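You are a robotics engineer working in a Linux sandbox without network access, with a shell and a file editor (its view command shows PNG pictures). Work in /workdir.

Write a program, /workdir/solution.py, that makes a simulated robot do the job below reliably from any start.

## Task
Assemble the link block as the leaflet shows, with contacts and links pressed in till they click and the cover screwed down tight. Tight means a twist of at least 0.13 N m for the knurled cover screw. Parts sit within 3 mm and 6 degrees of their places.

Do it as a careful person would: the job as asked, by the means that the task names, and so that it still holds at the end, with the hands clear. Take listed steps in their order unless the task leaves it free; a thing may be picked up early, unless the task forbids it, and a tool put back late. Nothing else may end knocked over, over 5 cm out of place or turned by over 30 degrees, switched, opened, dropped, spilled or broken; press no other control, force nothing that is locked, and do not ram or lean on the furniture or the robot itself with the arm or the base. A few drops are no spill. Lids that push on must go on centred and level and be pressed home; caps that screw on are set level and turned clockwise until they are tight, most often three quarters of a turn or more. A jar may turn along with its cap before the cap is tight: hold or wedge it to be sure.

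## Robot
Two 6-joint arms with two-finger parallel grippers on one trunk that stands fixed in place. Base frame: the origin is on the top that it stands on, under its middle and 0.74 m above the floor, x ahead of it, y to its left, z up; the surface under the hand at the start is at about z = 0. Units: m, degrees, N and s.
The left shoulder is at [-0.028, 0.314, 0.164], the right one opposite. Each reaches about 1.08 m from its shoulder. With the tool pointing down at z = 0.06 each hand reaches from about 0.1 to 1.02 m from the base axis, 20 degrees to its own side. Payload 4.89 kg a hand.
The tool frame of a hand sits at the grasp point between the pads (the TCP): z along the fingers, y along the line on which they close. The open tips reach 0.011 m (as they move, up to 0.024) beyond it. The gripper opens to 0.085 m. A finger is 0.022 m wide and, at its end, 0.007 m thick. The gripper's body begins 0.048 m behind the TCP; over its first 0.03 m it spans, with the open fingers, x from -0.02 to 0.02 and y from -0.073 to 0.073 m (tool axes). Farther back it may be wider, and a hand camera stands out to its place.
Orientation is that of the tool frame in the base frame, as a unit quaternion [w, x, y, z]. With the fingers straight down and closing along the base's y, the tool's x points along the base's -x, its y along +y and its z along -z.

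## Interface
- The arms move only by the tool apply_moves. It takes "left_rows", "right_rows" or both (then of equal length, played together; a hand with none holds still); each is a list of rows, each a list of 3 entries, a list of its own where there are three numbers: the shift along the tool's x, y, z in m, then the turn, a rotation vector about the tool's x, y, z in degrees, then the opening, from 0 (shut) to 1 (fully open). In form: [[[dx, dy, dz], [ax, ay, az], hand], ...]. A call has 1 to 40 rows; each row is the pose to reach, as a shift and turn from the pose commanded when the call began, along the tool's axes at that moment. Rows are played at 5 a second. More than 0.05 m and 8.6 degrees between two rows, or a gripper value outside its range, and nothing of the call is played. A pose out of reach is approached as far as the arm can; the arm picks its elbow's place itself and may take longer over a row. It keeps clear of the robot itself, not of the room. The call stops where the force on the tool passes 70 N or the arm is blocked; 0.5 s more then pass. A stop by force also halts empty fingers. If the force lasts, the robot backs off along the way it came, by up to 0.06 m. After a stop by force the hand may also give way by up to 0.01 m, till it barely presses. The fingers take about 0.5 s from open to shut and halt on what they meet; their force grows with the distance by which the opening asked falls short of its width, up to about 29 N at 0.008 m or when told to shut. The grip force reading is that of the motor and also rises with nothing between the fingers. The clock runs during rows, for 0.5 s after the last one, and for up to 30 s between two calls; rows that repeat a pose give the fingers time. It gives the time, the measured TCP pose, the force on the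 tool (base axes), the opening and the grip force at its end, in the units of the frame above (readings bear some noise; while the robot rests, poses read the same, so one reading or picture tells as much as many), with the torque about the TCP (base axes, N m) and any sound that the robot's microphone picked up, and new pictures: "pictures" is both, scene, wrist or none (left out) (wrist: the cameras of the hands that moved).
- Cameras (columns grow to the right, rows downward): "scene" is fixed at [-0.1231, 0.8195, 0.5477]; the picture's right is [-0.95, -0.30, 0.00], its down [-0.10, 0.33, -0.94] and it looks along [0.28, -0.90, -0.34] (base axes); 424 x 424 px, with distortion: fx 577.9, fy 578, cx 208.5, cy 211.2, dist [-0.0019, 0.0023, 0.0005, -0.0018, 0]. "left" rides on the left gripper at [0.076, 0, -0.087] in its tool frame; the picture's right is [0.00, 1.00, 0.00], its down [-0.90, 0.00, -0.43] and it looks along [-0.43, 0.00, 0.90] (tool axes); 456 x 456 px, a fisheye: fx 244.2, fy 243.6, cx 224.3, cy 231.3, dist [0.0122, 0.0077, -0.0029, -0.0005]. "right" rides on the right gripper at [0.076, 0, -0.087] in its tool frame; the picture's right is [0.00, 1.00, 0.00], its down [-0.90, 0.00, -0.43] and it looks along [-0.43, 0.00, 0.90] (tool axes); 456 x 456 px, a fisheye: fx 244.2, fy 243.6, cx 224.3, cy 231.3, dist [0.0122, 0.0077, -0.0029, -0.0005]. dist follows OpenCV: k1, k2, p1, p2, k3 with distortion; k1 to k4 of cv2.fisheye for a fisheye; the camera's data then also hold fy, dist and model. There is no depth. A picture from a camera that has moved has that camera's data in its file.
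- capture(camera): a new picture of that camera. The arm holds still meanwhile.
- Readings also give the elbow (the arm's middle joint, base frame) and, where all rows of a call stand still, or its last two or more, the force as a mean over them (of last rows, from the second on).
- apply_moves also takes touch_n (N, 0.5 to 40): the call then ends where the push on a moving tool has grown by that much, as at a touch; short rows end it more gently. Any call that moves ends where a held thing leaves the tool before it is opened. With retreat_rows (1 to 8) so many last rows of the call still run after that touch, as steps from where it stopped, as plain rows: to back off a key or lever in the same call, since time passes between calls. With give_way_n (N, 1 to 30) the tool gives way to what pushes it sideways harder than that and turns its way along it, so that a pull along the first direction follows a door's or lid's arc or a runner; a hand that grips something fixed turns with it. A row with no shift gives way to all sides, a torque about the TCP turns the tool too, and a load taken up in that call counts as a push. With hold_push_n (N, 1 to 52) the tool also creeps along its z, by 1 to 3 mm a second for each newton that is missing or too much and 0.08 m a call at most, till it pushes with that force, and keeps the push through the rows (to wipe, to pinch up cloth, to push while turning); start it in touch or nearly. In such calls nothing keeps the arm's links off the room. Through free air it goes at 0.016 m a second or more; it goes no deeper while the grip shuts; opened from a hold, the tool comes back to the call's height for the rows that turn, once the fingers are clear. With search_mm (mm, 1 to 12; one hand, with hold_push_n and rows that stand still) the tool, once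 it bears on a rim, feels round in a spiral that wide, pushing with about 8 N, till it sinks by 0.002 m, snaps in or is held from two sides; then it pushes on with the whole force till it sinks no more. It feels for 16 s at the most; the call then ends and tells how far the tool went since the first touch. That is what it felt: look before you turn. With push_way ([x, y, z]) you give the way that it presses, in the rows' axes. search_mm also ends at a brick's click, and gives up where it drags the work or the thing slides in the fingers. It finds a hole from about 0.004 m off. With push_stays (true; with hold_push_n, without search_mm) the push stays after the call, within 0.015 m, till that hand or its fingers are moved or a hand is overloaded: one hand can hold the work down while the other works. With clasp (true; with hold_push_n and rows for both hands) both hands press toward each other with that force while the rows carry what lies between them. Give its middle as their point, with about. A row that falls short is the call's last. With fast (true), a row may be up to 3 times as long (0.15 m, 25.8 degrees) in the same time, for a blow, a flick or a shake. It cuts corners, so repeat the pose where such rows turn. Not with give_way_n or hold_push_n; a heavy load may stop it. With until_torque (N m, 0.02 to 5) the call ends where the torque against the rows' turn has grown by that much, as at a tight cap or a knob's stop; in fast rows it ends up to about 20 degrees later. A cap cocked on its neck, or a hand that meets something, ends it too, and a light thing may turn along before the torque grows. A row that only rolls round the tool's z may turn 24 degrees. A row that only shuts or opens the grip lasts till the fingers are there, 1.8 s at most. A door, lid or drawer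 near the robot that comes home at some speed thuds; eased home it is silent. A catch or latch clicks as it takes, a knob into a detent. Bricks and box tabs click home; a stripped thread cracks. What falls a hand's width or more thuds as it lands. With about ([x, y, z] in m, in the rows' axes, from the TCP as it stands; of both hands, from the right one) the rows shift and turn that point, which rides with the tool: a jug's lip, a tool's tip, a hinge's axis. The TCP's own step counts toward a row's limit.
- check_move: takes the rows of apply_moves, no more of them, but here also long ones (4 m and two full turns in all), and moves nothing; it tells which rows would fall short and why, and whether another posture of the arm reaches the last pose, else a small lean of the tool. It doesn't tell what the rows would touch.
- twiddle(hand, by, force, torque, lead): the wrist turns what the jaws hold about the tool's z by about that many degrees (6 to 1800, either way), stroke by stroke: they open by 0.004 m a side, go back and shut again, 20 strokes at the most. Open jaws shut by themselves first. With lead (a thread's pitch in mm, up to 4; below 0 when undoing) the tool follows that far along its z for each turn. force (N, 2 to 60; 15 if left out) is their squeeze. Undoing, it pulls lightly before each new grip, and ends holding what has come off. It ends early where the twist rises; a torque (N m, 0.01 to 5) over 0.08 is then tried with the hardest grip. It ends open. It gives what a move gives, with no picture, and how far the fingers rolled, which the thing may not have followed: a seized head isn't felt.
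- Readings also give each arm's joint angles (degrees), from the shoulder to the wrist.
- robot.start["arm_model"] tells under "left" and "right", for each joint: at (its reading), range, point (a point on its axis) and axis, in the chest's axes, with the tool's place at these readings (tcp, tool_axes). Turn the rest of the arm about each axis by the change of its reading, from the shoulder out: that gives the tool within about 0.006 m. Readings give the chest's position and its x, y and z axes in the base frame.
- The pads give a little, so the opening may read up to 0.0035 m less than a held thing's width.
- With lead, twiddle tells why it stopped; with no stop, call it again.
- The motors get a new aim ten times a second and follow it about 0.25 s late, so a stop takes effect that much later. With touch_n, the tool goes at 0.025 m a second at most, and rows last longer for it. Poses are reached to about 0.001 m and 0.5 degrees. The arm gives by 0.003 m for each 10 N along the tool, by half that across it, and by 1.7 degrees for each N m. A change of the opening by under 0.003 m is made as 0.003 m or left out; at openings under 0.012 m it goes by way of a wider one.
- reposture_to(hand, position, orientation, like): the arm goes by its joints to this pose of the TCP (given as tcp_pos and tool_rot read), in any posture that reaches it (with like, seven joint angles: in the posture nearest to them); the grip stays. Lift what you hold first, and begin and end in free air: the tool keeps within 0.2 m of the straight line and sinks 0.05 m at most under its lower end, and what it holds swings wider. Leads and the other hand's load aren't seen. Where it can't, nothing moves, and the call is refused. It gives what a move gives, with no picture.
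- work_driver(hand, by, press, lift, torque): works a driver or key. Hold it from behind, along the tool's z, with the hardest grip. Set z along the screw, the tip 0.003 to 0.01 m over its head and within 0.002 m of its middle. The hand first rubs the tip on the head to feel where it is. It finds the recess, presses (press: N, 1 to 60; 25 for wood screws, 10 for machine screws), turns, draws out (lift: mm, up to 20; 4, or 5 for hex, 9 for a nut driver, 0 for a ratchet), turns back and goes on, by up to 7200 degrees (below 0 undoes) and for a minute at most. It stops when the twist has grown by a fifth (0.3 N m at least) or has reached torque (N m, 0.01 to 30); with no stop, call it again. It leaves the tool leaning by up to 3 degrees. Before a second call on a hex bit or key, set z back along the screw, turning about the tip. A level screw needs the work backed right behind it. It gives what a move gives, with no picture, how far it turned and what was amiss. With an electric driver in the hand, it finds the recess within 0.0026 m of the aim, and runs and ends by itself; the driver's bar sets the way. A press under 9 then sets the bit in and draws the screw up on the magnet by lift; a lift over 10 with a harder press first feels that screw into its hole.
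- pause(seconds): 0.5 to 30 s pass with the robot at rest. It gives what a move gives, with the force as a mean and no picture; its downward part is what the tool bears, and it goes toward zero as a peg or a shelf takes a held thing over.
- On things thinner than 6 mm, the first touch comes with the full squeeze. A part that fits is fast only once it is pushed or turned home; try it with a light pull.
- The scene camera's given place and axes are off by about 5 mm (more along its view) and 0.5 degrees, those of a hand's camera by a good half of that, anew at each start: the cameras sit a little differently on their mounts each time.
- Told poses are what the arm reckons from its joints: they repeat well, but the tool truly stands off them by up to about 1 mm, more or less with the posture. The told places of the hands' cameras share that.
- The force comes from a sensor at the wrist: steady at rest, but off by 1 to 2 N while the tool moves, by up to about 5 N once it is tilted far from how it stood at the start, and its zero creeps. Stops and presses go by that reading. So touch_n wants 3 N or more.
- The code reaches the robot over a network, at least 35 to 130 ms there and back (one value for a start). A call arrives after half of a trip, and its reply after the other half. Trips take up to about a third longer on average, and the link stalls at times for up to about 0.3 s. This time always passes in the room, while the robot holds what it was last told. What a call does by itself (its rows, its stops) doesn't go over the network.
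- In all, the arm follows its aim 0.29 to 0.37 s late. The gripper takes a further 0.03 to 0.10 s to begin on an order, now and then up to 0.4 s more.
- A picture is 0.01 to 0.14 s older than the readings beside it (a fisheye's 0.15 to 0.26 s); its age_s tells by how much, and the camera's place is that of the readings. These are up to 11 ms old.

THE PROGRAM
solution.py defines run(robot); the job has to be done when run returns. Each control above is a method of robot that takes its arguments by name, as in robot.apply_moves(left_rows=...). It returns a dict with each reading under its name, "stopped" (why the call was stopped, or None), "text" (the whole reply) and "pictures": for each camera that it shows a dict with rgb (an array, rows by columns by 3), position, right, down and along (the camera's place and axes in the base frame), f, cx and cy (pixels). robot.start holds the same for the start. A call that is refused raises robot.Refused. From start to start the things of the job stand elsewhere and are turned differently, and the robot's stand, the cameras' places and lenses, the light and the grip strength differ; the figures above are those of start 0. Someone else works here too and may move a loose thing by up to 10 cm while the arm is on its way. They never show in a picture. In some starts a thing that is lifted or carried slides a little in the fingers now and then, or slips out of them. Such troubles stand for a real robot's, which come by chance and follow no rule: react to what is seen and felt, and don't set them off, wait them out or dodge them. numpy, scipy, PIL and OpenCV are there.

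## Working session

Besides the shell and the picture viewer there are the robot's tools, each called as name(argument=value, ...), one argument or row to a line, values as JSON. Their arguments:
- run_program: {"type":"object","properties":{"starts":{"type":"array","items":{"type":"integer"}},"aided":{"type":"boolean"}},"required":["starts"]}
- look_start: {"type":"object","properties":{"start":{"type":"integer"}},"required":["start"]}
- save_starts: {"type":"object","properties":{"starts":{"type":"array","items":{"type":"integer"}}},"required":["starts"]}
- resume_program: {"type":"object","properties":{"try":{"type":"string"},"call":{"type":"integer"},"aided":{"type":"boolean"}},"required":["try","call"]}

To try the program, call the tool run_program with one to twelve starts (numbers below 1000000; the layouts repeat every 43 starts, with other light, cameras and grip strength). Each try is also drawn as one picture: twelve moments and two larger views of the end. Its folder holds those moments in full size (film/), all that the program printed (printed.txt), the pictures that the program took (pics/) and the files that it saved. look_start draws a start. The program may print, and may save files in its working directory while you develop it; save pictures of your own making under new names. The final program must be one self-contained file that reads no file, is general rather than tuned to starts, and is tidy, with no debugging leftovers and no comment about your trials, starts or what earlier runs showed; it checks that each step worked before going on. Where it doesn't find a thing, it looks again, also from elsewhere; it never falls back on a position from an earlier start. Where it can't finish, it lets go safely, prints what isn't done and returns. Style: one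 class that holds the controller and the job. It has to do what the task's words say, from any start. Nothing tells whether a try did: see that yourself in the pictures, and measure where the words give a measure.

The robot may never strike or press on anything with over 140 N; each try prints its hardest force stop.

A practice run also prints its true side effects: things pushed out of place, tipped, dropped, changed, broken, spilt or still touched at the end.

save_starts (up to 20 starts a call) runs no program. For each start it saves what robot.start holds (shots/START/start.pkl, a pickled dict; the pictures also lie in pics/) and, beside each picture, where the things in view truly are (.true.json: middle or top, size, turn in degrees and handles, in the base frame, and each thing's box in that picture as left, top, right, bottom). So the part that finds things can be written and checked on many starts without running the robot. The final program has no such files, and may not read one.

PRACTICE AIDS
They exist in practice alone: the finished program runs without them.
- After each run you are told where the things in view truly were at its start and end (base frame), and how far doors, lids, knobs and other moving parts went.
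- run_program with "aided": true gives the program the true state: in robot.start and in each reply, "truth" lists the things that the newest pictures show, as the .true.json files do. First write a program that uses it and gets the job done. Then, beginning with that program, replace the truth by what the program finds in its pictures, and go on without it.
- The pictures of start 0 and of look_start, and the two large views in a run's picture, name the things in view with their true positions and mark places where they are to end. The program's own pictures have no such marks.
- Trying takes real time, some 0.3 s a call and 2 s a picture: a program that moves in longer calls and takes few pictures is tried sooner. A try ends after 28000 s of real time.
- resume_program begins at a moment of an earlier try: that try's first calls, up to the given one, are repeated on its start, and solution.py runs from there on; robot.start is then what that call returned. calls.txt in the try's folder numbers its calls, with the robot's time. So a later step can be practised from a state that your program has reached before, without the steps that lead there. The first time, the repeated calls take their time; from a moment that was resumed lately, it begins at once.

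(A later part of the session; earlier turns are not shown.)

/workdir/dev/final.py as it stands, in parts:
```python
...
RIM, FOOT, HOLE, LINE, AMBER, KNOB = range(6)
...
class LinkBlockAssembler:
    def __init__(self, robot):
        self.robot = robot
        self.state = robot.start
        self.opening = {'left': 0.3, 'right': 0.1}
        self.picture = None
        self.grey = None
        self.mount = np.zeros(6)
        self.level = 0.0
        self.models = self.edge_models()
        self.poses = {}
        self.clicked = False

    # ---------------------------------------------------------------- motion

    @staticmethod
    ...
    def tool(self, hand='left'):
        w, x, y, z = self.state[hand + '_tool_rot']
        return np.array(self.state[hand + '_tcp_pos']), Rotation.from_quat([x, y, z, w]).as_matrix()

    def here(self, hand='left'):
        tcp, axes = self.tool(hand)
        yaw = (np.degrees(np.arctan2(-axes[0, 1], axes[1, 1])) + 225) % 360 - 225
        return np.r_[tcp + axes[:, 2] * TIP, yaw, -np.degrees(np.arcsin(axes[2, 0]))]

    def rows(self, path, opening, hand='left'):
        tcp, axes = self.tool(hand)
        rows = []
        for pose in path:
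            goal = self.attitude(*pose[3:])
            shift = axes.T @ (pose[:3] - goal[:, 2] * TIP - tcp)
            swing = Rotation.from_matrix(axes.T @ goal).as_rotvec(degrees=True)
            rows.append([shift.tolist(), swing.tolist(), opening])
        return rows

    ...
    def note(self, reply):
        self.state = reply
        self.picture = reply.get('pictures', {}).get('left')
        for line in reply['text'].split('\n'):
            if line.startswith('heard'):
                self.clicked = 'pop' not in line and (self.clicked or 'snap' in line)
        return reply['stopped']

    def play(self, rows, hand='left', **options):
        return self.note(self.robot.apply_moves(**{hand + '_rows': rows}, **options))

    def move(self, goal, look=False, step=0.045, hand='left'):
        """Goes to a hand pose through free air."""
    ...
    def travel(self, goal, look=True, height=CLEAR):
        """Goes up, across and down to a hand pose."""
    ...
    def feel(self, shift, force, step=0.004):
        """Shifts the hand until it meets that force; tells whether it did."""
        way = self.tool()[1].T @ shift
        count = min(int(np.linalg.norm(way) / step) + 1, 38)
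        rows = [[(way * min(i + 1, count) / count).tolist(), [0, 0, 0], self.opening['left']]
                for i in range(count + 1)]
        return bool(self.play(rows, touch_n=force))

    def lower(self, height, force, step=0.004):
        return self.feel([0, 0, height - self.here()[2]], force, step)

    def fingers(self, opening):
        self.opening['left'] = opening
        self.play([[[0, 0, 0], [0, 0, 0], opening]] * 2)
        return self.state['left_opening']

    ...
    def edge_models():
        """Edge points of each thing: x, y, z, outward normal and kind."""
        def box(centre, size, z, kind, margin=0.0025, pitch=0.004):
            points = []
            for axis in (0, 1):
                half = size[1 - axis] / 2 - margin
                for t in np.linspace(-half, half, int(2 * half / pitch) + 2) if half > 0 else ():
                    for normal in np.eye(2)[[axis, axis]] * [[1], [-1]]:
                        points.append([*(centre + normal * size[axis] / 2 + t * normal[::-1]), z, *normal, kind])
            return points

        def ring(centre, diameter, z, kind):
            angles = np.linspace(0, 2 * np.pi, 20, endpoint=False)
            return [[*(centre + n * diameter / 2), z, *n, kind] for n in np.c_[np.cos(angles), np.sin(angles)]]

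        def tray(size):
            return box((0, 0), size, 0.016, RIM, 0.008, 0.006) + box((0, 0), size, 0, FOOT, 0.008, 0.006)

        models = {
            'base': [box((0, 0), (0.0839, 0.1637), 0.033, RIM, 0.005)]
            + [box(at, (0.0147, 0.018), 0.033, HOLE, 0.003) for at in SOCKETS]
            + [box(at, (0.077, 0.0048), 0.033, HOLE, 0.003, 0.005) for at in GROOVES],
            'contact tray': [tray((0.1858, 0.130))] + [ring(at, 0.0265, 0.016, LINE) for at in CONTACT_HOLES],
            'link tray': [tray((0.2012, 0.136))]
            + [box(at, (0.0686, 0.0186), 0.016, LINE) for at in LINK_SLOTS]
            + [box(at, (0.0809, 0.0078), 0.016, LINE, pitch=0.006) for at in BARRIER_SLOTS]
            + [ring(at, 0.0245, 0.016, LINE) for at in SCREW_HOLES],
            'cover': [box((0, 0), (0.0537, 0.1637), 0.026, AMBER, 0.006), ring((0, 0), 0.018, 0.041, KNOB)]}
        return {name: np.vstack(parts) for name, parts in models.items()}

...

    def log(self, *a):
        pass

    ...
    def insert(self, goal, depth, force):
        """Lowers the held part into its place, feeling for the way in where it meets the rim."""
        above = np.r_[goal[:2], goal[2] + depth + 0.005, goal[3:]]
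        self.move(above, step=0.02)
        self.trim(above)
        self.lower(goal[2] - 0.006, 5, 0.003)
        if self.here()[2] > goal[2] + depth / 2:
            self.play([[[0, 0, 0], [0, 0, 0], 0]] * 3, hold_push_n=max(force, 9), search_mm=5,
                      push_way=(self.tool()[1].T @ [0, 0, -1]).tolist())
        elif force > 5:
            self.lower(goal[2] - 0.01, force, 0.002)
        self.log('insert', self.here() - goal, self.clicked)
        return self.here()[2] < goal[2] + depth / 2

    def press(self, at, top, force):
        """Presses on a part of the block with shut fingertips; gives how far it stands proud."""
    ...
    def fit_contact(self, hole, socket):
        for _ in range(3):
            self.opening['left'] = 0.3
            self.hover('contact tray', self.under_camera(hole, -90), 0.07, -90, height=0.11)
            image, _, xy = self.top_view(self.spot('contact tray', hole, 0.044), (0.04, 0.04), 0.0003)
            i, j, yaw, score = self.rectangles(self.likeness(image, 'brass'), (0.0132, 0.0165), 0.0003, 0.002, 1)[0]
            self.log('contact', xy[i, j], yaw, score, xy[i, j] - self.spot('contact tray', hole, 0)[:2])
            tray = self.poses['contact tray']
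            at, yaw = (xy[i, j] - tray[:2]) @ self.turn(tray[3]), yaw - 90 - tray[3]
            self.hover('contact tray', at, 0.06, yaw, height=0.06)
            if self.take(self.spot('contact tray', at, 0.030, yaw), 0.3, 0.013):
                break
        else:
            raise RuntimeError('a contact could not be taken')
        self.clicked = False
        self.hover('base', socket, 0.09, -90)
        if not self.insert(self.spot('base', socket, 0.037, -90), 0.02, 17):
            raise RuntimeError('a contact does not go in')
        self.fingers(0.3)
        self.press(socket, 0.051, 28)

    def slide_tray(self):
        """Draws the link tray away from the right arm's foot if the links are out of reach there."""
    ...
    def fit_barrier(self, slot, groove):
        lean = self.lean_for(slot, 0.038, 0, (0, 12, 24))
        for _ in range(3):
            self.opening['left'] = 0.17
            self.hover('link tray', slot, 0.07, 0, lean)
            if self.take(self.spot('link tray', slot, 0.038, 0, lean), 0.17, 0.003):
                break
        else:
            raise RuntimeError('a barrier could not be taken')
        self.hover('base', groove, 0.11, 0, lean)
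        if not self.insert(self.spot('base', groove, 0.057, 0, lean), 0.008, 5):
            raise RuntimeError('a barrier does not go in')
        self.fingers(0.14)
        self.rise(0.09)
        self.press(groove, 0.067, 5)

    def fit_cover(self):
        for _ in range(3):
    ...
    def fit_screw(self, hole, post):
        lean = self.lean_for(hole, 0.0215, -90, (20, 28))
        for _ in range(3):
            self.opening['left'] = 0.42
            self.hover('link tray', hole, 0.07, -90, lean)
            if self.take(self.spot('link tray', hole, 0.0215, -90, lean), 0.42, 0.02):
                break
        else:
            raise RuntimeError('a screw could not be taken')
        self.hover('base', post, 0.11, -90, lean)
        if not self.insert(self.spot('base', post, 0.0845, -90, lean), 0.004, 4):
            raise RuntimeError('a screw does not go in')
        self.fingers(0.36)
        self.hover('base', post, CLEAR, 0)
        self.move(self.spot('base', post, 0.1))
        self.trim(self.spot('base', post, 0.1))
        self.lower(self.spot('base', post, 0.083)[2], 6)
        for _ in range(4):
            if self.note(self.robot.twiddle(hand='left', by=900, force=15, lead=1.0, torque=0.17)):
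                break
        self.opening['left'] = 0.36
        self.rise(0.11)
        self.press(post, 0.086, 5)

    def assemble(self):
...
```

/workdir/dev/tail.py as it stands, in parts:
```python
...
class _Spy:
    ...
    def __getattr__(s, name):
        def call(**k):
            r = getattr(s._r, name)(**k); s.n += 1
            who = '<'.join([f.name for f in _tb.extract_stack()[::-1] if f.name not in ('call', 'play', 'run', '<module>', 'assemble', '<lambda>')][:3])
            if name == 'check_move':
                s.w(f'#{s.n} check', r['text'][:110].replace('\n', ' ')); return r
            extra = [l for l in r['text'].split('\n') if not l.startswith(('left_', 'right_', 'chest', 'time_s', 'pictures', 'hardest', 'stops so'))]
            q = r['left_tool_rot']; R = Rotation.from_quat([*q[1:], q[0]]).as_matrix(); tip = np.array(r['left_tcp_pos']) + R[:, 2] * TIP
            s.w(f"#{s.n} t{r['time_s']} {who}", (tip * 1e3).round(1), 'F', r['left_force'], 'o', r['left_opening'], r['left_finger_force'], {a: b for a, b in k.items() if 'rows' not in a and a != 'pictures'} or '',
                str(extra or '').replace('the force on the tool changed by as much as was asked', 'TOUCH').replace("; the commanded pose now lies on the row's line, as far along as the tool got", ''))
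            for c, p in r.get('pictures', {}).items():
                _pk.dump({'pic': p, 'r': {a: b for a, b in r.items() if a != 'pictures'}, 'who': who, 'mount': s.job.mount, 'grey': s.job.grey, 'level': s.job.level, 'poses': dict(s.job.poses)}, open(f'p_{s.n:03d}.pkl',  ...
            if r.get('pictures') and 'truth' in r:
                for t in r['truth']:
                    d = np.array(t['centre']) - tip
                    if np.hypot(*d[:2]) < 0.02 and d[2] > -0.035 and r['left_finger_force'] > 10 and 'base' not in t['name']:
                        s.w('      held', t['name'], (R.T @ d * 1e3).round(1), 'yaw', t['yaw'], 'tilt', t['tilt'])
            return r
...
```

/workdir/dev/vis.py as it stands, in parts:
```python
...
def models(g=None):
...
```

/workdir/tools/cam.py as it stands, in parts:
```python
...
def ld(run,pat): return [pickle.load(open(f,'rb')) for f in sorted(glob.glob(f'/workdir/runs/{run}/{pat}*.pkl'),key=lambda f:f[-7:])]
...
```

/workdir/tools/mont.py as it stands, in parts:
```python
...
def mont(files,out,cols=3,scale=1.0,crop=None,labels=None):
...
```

```bash
cd /workdir; sed -i 's/"left joints allow[^"]*",\? \?//' runs/018*/log.txt; sed -i "s/'chest', 'time_s', 'pictures'/'chest', 'time_s', 'left joints', 'right joints', 'pictures'/; s/'assemble', '<lambda>'/'assemble', '<lambda>', '_run_code', '_run_module_as_main'/" dev/tail.py; sed -n 14,52p runs/018_start0/log.txt | cut -c1-330 | sed "s/'push_way[^}]*//"; echo; grep -B12 -m1 Traceback runs/018_start0/log.txt | cut -c1-250;  grep -B8 -m1 Traceback runs/018_start3/log.txt | cut -c1-250
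```

```text
#13 t32.1 move<rise<travel [ 381.8 -227.   125.1] F [-0.7 -0.7 -0.5] o 0.0255 0.1  []
#14 t34.1 move<travel<find [ 359.1 -200.1  230. ] F [-0.9 -0.2 -0.8] o 0.0255 0.  []
#15 t38.3 move<travel<hover [ 312.  -143.4  110.2] F [-0.8 -0.4  0.1] o 0.0255 0.1  []
#16 t39.9 move<travel<hover [ 310.6 -144.3   67.7] F [-1.2  0.4 -0.7] o 0.0255 0.  []
   >> confirm contact tray [  0.2855  -0.0227  -0.0016 -17.6499] 0.764
   >> contact [ 0.333 -0.072] 24. 0.8128 [0.0003 0.0003]
#17 t42.6 move<travel<hover [333.2 -72.2  58.7] F [-1.2 -0.4 -0.6] o 0.0255 0.  []
   >> confirm contact tray [  0.2854  -0.0229  -0.0016 -17.6265] 0.8408
#18 t43.9 move<take<fit_contact [333.2 -72.1  58.7] F [-0.9 -0.2 -0.7] o 0.0255 0.2  []
#19 t46.5 feel<lower<take [333.3 -72.3  28.5] F [-0.5  0.2 -0.1] o 0.0255 0. {'touch_n': 8} []
#20 t47.9 fingers<take<fit_contact [333.5 -72.3  28.6] F [0.5 0.1 0.4] o 0.0132 28.8  []
#21 t50.1 feel<take<fit_contact [333.3 -72.1  48.5] F [-0.9 -0.2 -1.6] o 0.0132 29.2 {'touch_n': 15} []
#22 t51.9 move<rise<take [333.3 -72.1 124.7] F [-0.1  0.1 -0.2] o 0.0132 29.2  []
#23 t53.4 move<travel<hover [ 367.7 -192.4  125.2] F [-0.6  0.2 -0.9] o 0.0132 28.4  []
#24 t55.0 move<travel<hover [ 368.7 -192.2   88.7] F [-1.4  0.2 -0.7] o 0.0132 29.1  []
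      held heavy fork contact [0.1 1.3 4.7] yaw -84. tilt 1.
   >> confirm base [ 0.3518 -0.2341 -0.0004  6.2041] 0.5208
#25 t56.5 move<insert<fit_contact [ 369.8 -191.7   61.5] F [-0.9 -0.1 -0.6] o 0.0132 29.3  []
#26 t57.7 move<trim<insert [ 369.8 -191.6   62.3] F [-1.  -0.7 -1.7] o 0.0132 28.7  []
#27 t58.9 move<trim<insert [ 368.8 -191.9   61.1] F [-1.4 -0.9 -1.2] o 0.0132 29.2  []
#28 t60.1 move<trim<insert [ 368.9 -191.9   62.1] F [-1.2  0.  -1.6] o 0.0132 28.8  []
#29 t61.9 feel<lower<insert [ 369.6 -192.1   51.7] F [ 0.3  1.1 -0.8] o 0.0129 28.8 {'touch_n': 5} ["stopped in row 6 (left hand): TOUCH"]
#30 t64.7 insert<fit_contact<_run_code [ 370.3 -191.7   35.4] F [-0.8  0.7  1.1] o 0.0129 28.9 {'hold_push_n': 17, 'search_mm': 5, } ['the left tool went since the first touch: [0.0004, 0.0004, -0.0152]', 'heard: snap', 'stopped in row 3 (left hand): i
   >> insert [ 0.001   0.0003 -0.0012 -0.2043  0.1534] 1.
#31 t66.1 fingers<fit_contact<_run_code [ 370.3 -191.6   35.3] F [-1.4  1.2 -0.4] o 0.0252 0.1  []
#32 t67.5 move<rise<press [ 370.5 -191.4   62.3] F [-1.3 -0.3 -0.4] o 0.0252 0.1  []
#33 t68.7 move<press<fit_contact [ 369.  -192.1   63.1] F [-0.4 -0.8 -0.7] o 0. 21.8  []
#34 t72.3 feel<lower<press [ 369.4 -192.1   50.9] F [-1.1 -0.1  0.9] o 0. 21.2 {'touch_n': 28} ["stopped in row 14 (left hand): TOUCH"]
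   >> press 0.0003 1.
#35 t73.7 move<press<fit_contact [ 369.6 -192.1   62.3] F [-0.8 -1.1 -1.1] o 0. 21.8  []
#36 t75.3 move<rise<travel [ 369.4 -192.1  109.9] F [-0.8  0.3 -1. ] o 0.0261 0.1  []
#37 t76.9 move<travel<hover [ 252.3 -126.9  110.7] F [-0.6  0.4 -0.7] o 0.0261 0.1  []
#38 t78.5 move<travel<hover [ 252.7 -126.3   68.2] F [-1.4 -0.4 -0.7] o 0.0261 0.  []
   >> confirm contact tray [  0.2851  -0.0227  -0.0017 -17.9239] 0.8632
   >> contact [ 0.2752 -0.0541] 9. 0.82 [0.0003 0.    ]
#39 t80.8 move<travel<hover [274.6 -54.9  58.9] F [-1.4 -0.2 -0.7] o 0.0261 0.1  []
   >> confirm contact tray [  0.2848  -0.0228  -0.0012 -17.9993] 0.887
#40 t82.0 move<take<fit_contact [275.6 -53.8  58.9] F [-0.9 -0.4 -0.5] o 0.0261 0.  []
#41 t83.2 move<trim<take [274.4 -54.1  58.7] F [-0.8 -0.2 -0.3] o 0.0261 0.1  []

#81 t168.6 move<travel<hover [328.  -82.8  68.8] F [-0.8  0.3 -0.2] o 0.0261 0.  []
   >> confirm contact tray [  0.2842  -0.023   -0.0013 -18.4312] 0.8964
   >> contact [ 0.3518 -0.0106] 3. 0.8508 [0.0003 0.    ]
#82 t170.8 move<travel<hover [351.9 -10.4  58.6] F [-0.7  0.2 -0.9] o 0.0261 0.1  []
   >> confirm contact tray [  0.284   -0.0235  -0.0015 -18.2483] 0.888
#83 t172.0 move<take<fit_contact [351.8 -10.5  58.5] F [-0.5  0.  -1.2] o 0.0261 0.  []
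#84 t173.2 move<trim<take [351.9 -11.5  58.5] F [-0.8 -0.3 -1.1] o 0.0261 0.  []
#85 t174.4 move<trim<take [351.7 -10.7  58.5] F [-1.3 -1.1 -0.7] o 0.0261 0.  []
#86 t177.0 feel<lower<take [351.3 -11.2  28.4] F [-0.3  0.3 -1.1] o 0.0261 0.1 {'touch_n': 8} []
#87 t178.4 fingers<take<fit_contact [351.6 -11.1  28.3] F [ 0.4  0.  -0.9] o 0.0132 29.6  []
#88 t180.4 feel<take<fit_contact [351.5 -11.   48.8] F [-0.6  0.6 -1.3] o 0.0132 28.7 {'touch_n': 15} []
#89 t181.8 move<rise<take [351.3 -11.1 118.2] F [-0.7  0.4 -0.9] o 0. 23.2  ['stopped in row 4 (left hand): the held thing left the tool; the commanded pose is now the measured one']
Traceback (most recent call last):
#134 t239.8 move<take<fit_contact [235.8  16.2  59. ] F [-0.2 -0.2  0.7] o 0.0261 0.1  []
#135 t240.9 move<trim<take [235.8  16.2  59. ] F [-0.2  0.1  0.6] o 0.0261 0.  []
#136 t241.9 move<trim<take [234.5  15.6  60.1] F [-0.4  0.   0.2] o 0.0261 0.1  []
#137 t243.0 move<trim<take [236.2  16.5  59.2] F [-0.1  0.1  0.3] o 0.0261 0.  []
#138 t245.5 feel<lower<take [235.7  16.2  29.8] F [-0.1 -0.3  0.2] o 0.0261 0.1 {'touch_n': 8} []
#139 t246.8 fingers<take<fit_contact [235.7  16.2  29.9] F [-0.4 -0.2  0.9] o 0.0132 35.9  []
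#140 t248.9 feel<take<fit_contact [235.6  16.7  49.4] F [-0.5  0.  -0.3] o 0.0132 35.8 {'touch_n': 15} []
#141 t250.3 move<rise<take [235.9  16.7 125.1] F [-0.3  0.   0. ] o 0. 28.7  ['stopped in row 5 (left hand): the held thing left the tool; the commanded pose is now the measured one']
Traceback (most recent call last):
```

```bash
cd /workdir; cat dev/final.py dev/tail.py - > solution.py <<'EOF'
def DEV_ENTRY(j):
    j.opening['left']=0
    for k in range(8):
        try: j.move(j.here()+[0,0,0.01,0,0],look=True)
        except RuntimeError as e: j.log(str(e)); break
    def rel(d):
        j.play([[(j.tool()[1].T@np.array(d)*1e-3).tolist(),[0,0,0],0]]*2)
    j.log('zero'); 
    for k in range(4): rel([0,0,0])
    j.log('x')
    for k in range(8): rel([0.3,0,0])
    for k in range(8): rel([-0.3,0,0])
    j.log('z')
    for k in range(3):
        rel([0,0,20]);rel([0,0,-10]);rel([0,0,-10])
EOF
tail -3 runs/018_start0/calls.txt
```

```text
87 178.4 s apply_moves
88 180.4 s apply_moves
89 181.8 s apply_moves
```

resume_program(
  try="018_start0",
  call=88,
  aided=true,
)

```text
start 0: the program ran to its end; ended at 216 s after 30 calls; force stops 0; side effects: none; picture: runs/019_start0/film.png
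truly, at the start (base frame, m): blue contact base middle [0.354, -0.233, 0.036], turned -84.0 degrees; white phase barrier middle [0.342, -0.389, 0.027], turned -101.0 degrees; white phase barrier middle [0.334, -0.431, 0.027], turned -101.0 degrees; amber clear cover middle [0.189, -0.229, 0.032], turned -113.0 degrees; heavy fork contact middle [0.24, 0.028, 0.024], turned -71.0 degrees; heavy fork contact middle [0.22, -0.035, 0.024], turned -129.0 degrees; heavy fork contact middle [0.298, 0.01, 0.024], turned -97.0 degrees; heavy fork contact middle [0.278, -0.053, 0.024], turned -80.0 degrees; heavy fork contact middle [0.355, -0.009, 0.024], turned -86.0 degrees; heavy fork contact middle [0.335, -0.072, 0.024], turned -66.0 degrees; red blade link middle [0.233, -0.416, 0.023], turned -101.0 degrees; yellow blade link middle [0.225, -0.461, 0.023], turned -101.0 degrees; blue blade link middle [0.242, -0.37, 0.023], turned -101.0 degrees; knurled cover screw middle [0.3, -0.473, 0.018], turned 29.0 degrees; knurled cover screw middle [0.353, -0.483, 0.018], turned 50.0 degrees; link block leaflet middle [0.543, -0.283, 0.133], turned -94.0 degrees
truly, at the end (base frame, m): blue contact base middle [0.354, -0.233, 0.036], turned -84.0 degrees; white phase barrier middle [0.342, -0.389, 0.027], turned -101.0 degrees; white phase barrier middle [0.334, -0.431, 0.027], turned -101.0 degrees; amber clear cover middle [0.189, -0.229, 0.032], turned -113.0 degrees; heavy fork contact middle [0.239, 0.028, 0.024], turned -71.0 degrees; heavy fork contact middle [0.38, -0.27, 0.031], turned -84.0 degrees; heavy fork contact middle [0.296, 0.009, 0.024], turned -98.0 degrees; heavy fork contact middle [0.375, -0.231, 0.031], turned -84.0 degrees; heavy fork contact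 middle [0.354, -0.013, 0.03], turned -86.0 degrees; heavy fork contact middle [0.371, -0.191, 0.031], turned -84.0 degrees; red blade link middle [0.233, -0.416, 0.023], turned -101.0 degrees; yellow blade link middle [0.225, -0.461, 0.023], turned -101.0 degrees; blue blade link middle [0.242, -0.37, 0.023], turned -101.0 degrees; knurled cover screw middle [0.3, -0.473, 0.018], turned 29.0 degrees; green kit board middle [0.286, -0.022, 0.008], turned -108.0 degrees; black pressure gauge middle [0.354, 0.137, 0.041], turned -68.0 degrees
```

```bash
cd /workdir; cut -c1-170 runs/019*/log.txt | sed 's/<DEV_ENTRY//'
```

```text
#1 t181.7 move [351.3 -10.9  58.9] F [-0.8  0.4 -1. ] o 0. 23.2  ['stopped in row 4 (left hand): the held thing left the tool; the commanded pose is now the mea
      held heavy fork contact [-2.4  2.7 28.9] yaw -86. tilt 14.
   >> the left arm was stopped: stopped in row 4 (left hand): the held thing left the tool; the commanded pose is now the measured one
   >> zero
#2 t182.9 rel [351.2 -10.9  58.8] F [-1.2  0.6 -1.4] o 0. 23.4  
#3 t184.1 rel [351.2 -10.9  58.8] F [-1.4  0.8 -1.2] o 0. 23.2  
#4 t185.3 rel [351.2 -10.9  58.8] F [-1.1  0.6 -1.5] o 0. 23.5  
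#5 t186.5 rel [351.2 -10.9  58.8] F [-1.2  0.6 -1.2] o 0. 23.5  
   >> x
#6 t187.7 rel [351.2 -10.9  58.8] F [-1.2  0.6 -1.3] o 0. 23.  
#7 t188.9 rel [352.4 -10.7  59. ] F [-0.9  0.2 -1.2] o 0. 23.6  
#8 t190.1 rel [352.4 -10.7  59. ] F [-1.3  0.6 -0.8] o 0. 23.2  
#9 t191.3 rel [352.4 -10.7  59. ] F [-0.9  0.6 -1.1] o 0. 23.7  
#10 t192.5 rel [352.4 -10.7  59. ] F [-1.3  0.6 -1.2] o 0. 23.8  
#11 t193.7 rel [353.2 -10.2  58.7] F [-1.6  0.2 -0.8] o 0. 24.1  
#12 t194.9 rel [353.1 -10.2  58.7] F [-1.7  0.2 -0.5] o 0. 23.3  
#13 t196.1 rel [353.3 -11.2  58.6] F [-0.7  0.7 -0.4] o 0. 23.1  
#14 t197.3 rel [353.3 -11.2  58.6] F [-0.7  0.7 -0.3] o 0. 23.4  
#15 t198.5 rel [353.3 -11.2  58.6] F [-1.   0.9 -0.2] o 0. 22.8  
#16 t199.7 rel [353.3 -11.2  58.6] F [-0.8  0.6 -0.3] o 0. 23.6  
#17 t200.8 rel [352.3 -10.5  58.7] F [-0.9  0.3 -0.8] o 0. 23.5  
#18 t202.1 rel [352.3 -10.5  58.7] F [-0.6  0.3 -0.6] o 0. 23.8  
#19 t203.2 rel [352.3 -10.5  58.7] F [-0.8  0.3 -0.6] o 0. 23.8  
#20 t204.4 rel [351.4 -10.7  58.8] F [-0.9  0.1 -1.1] o 0. 24.  
#21 t205.6 rel [351.4 -10.7  58.8] F [-0.6 -0.3 -1.3] o 0. 23.2  
   >> z
#22 t206.8 rel [351.3 -10.6  79.3] F [-0.6 -0.1 -0.9] o 0. 23.3  
#23 t208.0 rel [351.1 -10.9  68.8] F [-0.9  0.4 -0.7] o 0. 23.6  
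#24 t209.2 rel [351.2 -10.7  59.4] F [ 0.  -0.2 -0.4] o 0. 23.8  
#25 t210.4 rel [351.3 -10.5  78.9] F [-0.1  0.3 -1.4] o 0. 23.7  
#26 t211.6 rel [351.2 -10.7  69.1] F [-0.6  0.8 -0.9] o 0. 23.1  
#27 t212.8 rel [351.2 -10.5  58.9] F [-0.1  0.5 -1.2] o 0. 23.9  
#28 t214.0 rel [351.1 -10.6  79. ] F [-0.3  0.7 -0.1] o 0. 23.5  
#29 t215.2 rel [350.7 -10.6  69. ] F [-0.9  0.7 -0.4] o 0. 23.7  
#30 t216.4 rel [351.2 -10.8  59.2] F [-0.5  0.1 -0.4] o 0. 23.4  
```

```bash
cd /workdir; grep -A200 -m1 "fit_barrier" runs/018_start1/log.txt | cut -c1-200 | sed 's/<_run_code//' | sed -n 9,50p; grep -A12 ">> slide" runs/018_start1/log.txt | cut -c1-200; python3 - <<'EOF'
import sys; sys.path[:0]=['tools']
from cam import *; from mont import mont
P=ld('018_start1','p_'); 
idx=[i for i,p in enumerate(P) if p['r']['left_finger_force']>10]
sel=[P[i] for i in (idx[0],idx[6],idx[8],idx[9],idx[10],idx[11])]
mont([p['pic']['rgb'][:330] for p in sel],'v/a.png',3,1.0)
EOF
```

```text
#245 t422.9 move<travel<hover [ 345.9 -220.2  124.9] F [ 0.2 -0.3 -0.3] o 0.0027 31.4  []
#246 t424.4 move<travel<hover [ 345.7 -220.   110.4] F [0.3 0.8 0.4] o 0.0027 31.7  []
      held white phase barrier [ 0.7 -0.1 10.4] yaw -95. tilt 0.
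   >> confirm base [ 0.3428 -0.2399  0.0008 -5.5752] 0.4381
#247 t425.7 move<insert<fit_barrier [ 345.  -220.    70.8] F [ 0.4  0.4 -0.1] o 0.0027 31.4  []
#248 t427.2 feel<lower<insert [ 345.6 -220.4   63.7] F [ 1.3 -0.6  0.6] o 0.0027 31.7 {'touch_n': 5} ["stopped in row 5 (left hand): TOUCH"]
#249 t433.9 insert<fit_barrier [ 345.5 -220.6   60.2] F [ 1.  -0.4  1.5] o 0.0027 31.8 {'hold_push_n': 9, 'search_mm': 5, 'push_way': [0.000293879215642371, 0.005991537478096503, 0.999982007
   >> insert [ 0.0008 -0.0006  0.0024 -0.0419  0.5834] 1.
#250 t435.1 fingers<fit_barrier [ 345.4 -220.5   60.5] F [0.1 0.  2. ] o 0.0121 0.2  ['heard: pop']
#251 t436.4 move<rise<fit_barrier [ 345.2 -220.4   89.1] F [ 0.4  0.6 -0.5] o 0.0121 0.1  ['heard: snap']
#252 t439.7 move<press<fit_barrier [ 345.  -220.3   79.9] F [0.1 0.5 0.3] o 0. 29.7  []
#253 t442.3 feel<lower<press [ 345.  -220.7   67.4] F [0.3 0.8 1.2] o 0. 27.1 {'touch_n': 5} ["stopped in row 10 (left hand): TOUCH"]
   >> press -0.0004 1.
#254 t443.6 move<press<fit_barrier [ 344.2 -219.5   79.5] F [ 0.6  0.4 -0.3] o 0. 30.1  []
#255 check every row is in reach
#256 t445.1 move<rise<travel [ 344.4 -219.4  125.4] F [ 0.5 -0.2 -0.3] o 0.0148 0.1  []
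#257 t448.5 move<travel<hover [ 312.  -416.2  124.2] F [0.7 0.9 0.1] o 0.0148 0.  []
#258 t450.2 move<travel<hover [ 312.3 -416.3   70.5] F [0.5 1.1 0.2] o 0.0148 0.1  []
   >> confirm link tray [ 0.2633 -0.4263  0.0006  7.6262] 0.8602
#259 t451.3 move<take<fit_barrier [ 312.3 -416.3   70.5] F [0.6 1.1 0.5] o 0.0148 0.  []
#260 t453.8 feel<lower<take [ 312.4 -416.4   39.3] F [0.  0.5 0.2] o 0.0148 0. {'touch_n': 8} []
#261 t455.0 fingers<take<fit_barrier [ 312.5 -416.4   39.7] F [1.  0.4 2.1] o 0.0027 32.  []
#262 t457.1 feel<take<fit_barrier [ 312.4 -416.4   58.3] F [ 1.1  0.7 -0.4] o 0.0027 31.9 {'touch_n': 15} []
#263 t458.8 move<rise<take [ 312.  -415.4  125.8] F [ 0.2  0.6 -0.5] o 0.0027 31.6  []
#264 t460.4 move<travel<hover [ 341.4 -260.   124.3] F [ 0.5 -0.2 -0.2] o 0.0027 32.3  []
#265 t461.9 move<travel<hover [ 341.3 -260.   111. ] F [0.  0.1 0.2] o 0.0027 31.5  []
      held white phase barrier [ 0.3  0.  12. ] yaw -95. tilt 0.
   >> confirm base [ 0.3438 -0.2309  0.0013 -5.9287] 0.2176
#266 t463.0 move<rise<travel [ 341.3 -259.9  124.8] F [ 0.3  0.3 -0.5] o 0.0027 31.5  []
#267 t464.8 move<travel<find [ 359.9 -200.   230.9] F [ 0.2  0.1 -0.6] o 0.0027 32.  []
      held white phase barrier [ 0.9 -0.1 12.9] yaw -90. tilt 0.
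#268 t466.9 move<travel<find [339.4 -80.5 278.9] F [ 0.4  0.2 -0.5] o 0.0027 32.1  []
      held white phase barrier [ 0.5 -0.6 11.9] yaw -90. tilt 0.
#269 t469.2 move<travel<hover [ 342.8 -259.8  125.9] F [ 0.1  0.8 -0.2] o 0.0027 31.2  []
#270 t470.7 move<travel<hover [ 343.4 -258.8  111.3] F [ 0.3 -0.4 -0.2] o 0.0027 32.1  []
      held white phase barrier [ 0.4 -0.3 12.3] yaw -95. tilt 0.
   >> confirm base [ 0.3428 -0.2317  0.0032 -5.2909] 0.2577
#271 t471.8 move<rise<travel [ 343.3 -258.4  124.7] F [ 1.1 -0.1 -0.1] o 0.0027 31.8  []
#272 t473.7 move<travel<find [ 360.4 -199.3  229.5] F [ 0.4 -0.2 -0.1] o 0.0027 31.7  []
      held white phase barrier [ 0.3 -0.6 16.5] yaw -90. tilt 0.
#273 t475.8 move<travel<find [339.8 -80.1 279.5] F [-0.1  0.5 -0.1] o 0.0027 32.1  []
      held white phase barrier [ 0.9 -0.8 16.5] yaw -90. tilt 1.
   >> slide 0.025
#159 t279.4 move<travel<hover [ 287.5 -417.3  125. ] F [0.3 0.9 0.6] o 0.0148 0.  []
#160 t281.1 move<travel<hover [ 287.9 -417.5   71.3] F [0.4 0.6 0.1] o 0.0148 0.1  []
   >> confirm link tray [ 0.239  -0.4278  0.0005  8.0649] 0.8029
#161 t282.2 move<slide_tray<_run_code [ 288.1 -417.    60.4] F [ 0.3  0.6 -0.1] o 0.0148 0.  []
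#162 t285.0 feel<lower<slide_tray [ 288.2 -417.3   24.3] F [0.5 0.2 0.5] o 0.0148 0. {'touch_n': 8} []
#163 t286.3 fingers<slide_tray<_run_code [ 288.3 -417.5   24.3] F [ 0.4 -1.2  0.3] o 0.0027 31.6  []
#164 t289.0 feel<slide_tray<_run_code [ 312.9 -417.5   24.3] F [-2.7 -0.1  0.8] o 0.0027 31.3 {'touch_n': 12} []
#165 t290.2 fingers<slide_tray<_run_code [ 312.9 -417.5   24.3] F [0.  0.3 0.2] o 0.0148 0.  []
#166 t292.3 move<rise<travel [ 312.8 -417.5  125.1] F [ 0.6  0.1 -0.3] o 0.0148 0.  []
#167 t295.9 move<travel<hover [ 277.8 -379.3  125. ] F [0.3 0.2 0. ] o 0.0148 0.  []
   >> confirm link tray [ 0.2634 -0.4267  0.002   7.6415] 0.6959
   >> colours [[-1.  1. -1.] [-1. -1.  1.] [ 1. -1. -1.]]
```

View /workdir/v/a.png

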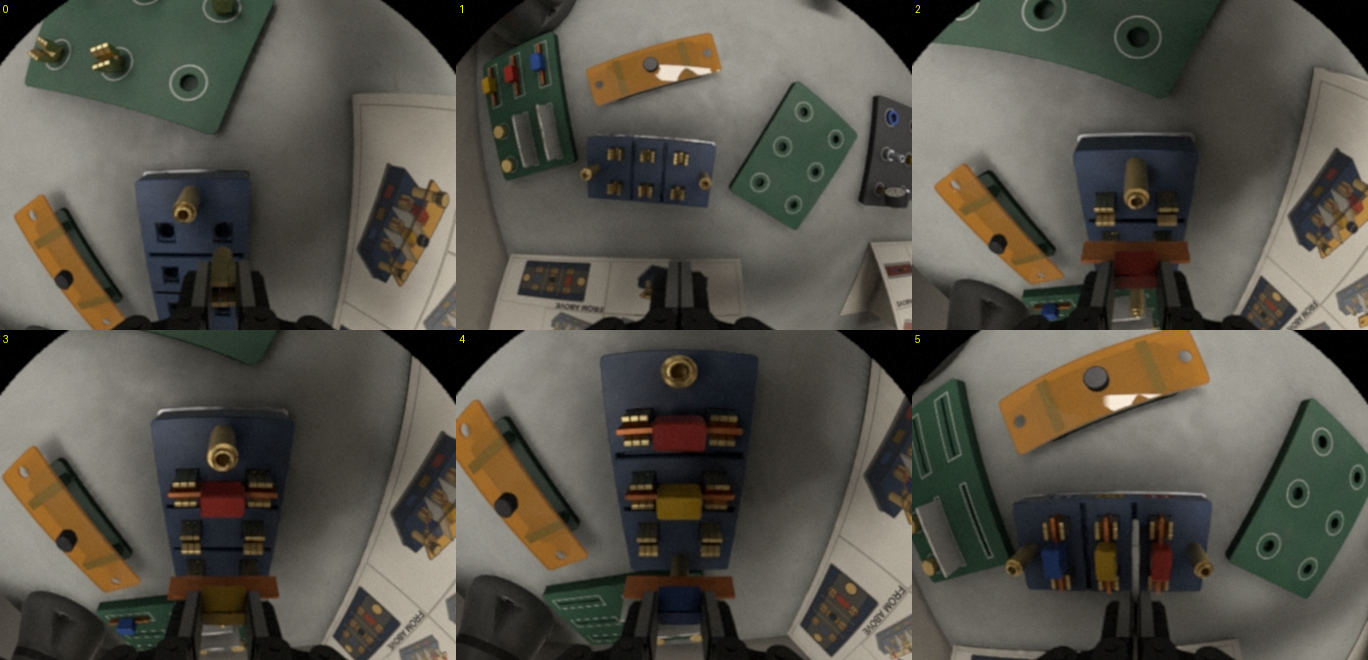

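```bash
cd /workdir; python3 - <<'EOF'
import re
s=open('dev/final.py').read()
def sub(a,b,n=1):
    global s
    assert a in s,a
    s=s.replace(a,b) if n==0 else s.replace(a,b,n)
sub("""        self.clicked = False

    # ---""","""        self.clicked = False
        self.aim = {hand: self.tool(hand) for hand in self.opening}

    # ---""")
sub("""    def rows(self, path, opening, hand='left'):
        tcp, axes = self.tool(hand)""","""    def rows(self, path, opening, hand='left'):
        tcp, axes = self.aim[hand]""")
sub("""        return self.note(self.robot.apply_moves(**{hand + '_rows': rows}, **options))
""","""        \"\"\"Plays rows and keeps track of the pose that the arm was last told.\"\"\"
        stopped = self.note(self.robot.apply_moves(**{hand + '_rows': rows}, **options))
        (tcp, axes), (real_tcp, real_axes) = self.aim[hand], self.tool(hand)
        way = axes @ rows[-1][0]
        if stopped and "row's line" in stopped:
            self.aim[hand] = tcp + way * ((real_tcp - tcp) @ way) / (way @ way), axes
        elif stopped or 'hold_push_n' in options:
            self.aim[hand] = real_tcp, real_axes
        else:
            tcp, axes = tcp + way, axes @ Rotation.from_rotvec(rows[-1][1], degrees=True).as_matrix()
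            share = 0.25 if np.linalg.norm(way) > 0.005 and 'touch_n' not in options else 0
            self.aim[hand] = (tcp + share * (real_tcp - tcp),
                              Rotation.from_matrix(np.stack([axes, real_axes])).mean([1 - share, share]).as_matrix())
        if stopped and 'left the tool' in stopped:
            raise LookupError('dropped')
        return stopped
""")
s=re.sub(r"    def trim\(self.*?\n\n","",s,flags=re.S,count=1)
s=re.sub(r" +self\.trim\(.*\n","",s)
sub("way = self.tool()[1].T @ shift","way = self.aim['left'][1].T @ shift")
sub("""0.033, RIM, 0.005)]""","""0.033, RIM, 0.005), box((0, 0), (0.0839, 0.1637), 0.003, FOOT, 0.005)]""")
sub("""    def log(self""","""    def fill(self, at, size):
        \"\"\"Drops the edges of the base that a part now hides.\"\"\"
        model = self.models['base']
        self.models['base'] = model[(np.abs(model[:, :2] - at) > np.array(size) / 2).any(1) | (model[:, 5] != HOLE)]

    def log(self""")
sub("""        self.press(socket, 0.051, 28)
""","""        self.press(socket, 0.051, 28)
        self.fill(socket, (0.02, 0.022))
""")
sub("self.fingers(0.14)","self.fingers(0.09)")
sub("""        self.press(groove, 0.067, 5)
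""","""        self.press(groove, 0.067, 5)
        self.fill(groove, (0.08, 0.008))
""")
sub("""                break
        self.opening['left'] = 0.36""","""                break
        self.aim['left'] = self.tool()
        self.opening['left'] = 0.36""")
sub("self.lower(goal[2] - 0.006, 5, 0.003)","self.lower(goal[2] - 0.006, min(force, 8), 0.003)")
open('dev/final.py','w').write(s)
EOF
cat dev/final.py dev/tail.py - > solution.py <<'EOF'
def DEV_ENTRY(j):
    def wrap(name):
        f=getattr(j,name)
        def g(*a):
            try: f(*a)
            except (LookupError,RuntimeError) as e:
                j.log('EVENT',name,str(a),repr(e),j.here())
                p=j.here(); j.opening['left']=0.6
                j.travel(np.r_[p[:2]+[0,0.03 if p[1]<-0.3 else -0.05],0.13,-90,0])
                for t in j.state['truth']:
                    if name[4:] in t['name'] and 'leaflet' not in t['name'] and (t['tilt']>2 or 'cover' in name): j.log('EVENT now',t['name'],t['centre'],t['yaw'],t['tilt'],t['foot_top_z'])
        setattr(j,name,g)
    for n in('fit_contact','fit_link','fit_barrier','fit_cover','fit_screw'): wrap(n)
    j.assemble()
EOF
```

```text
(no output)
```

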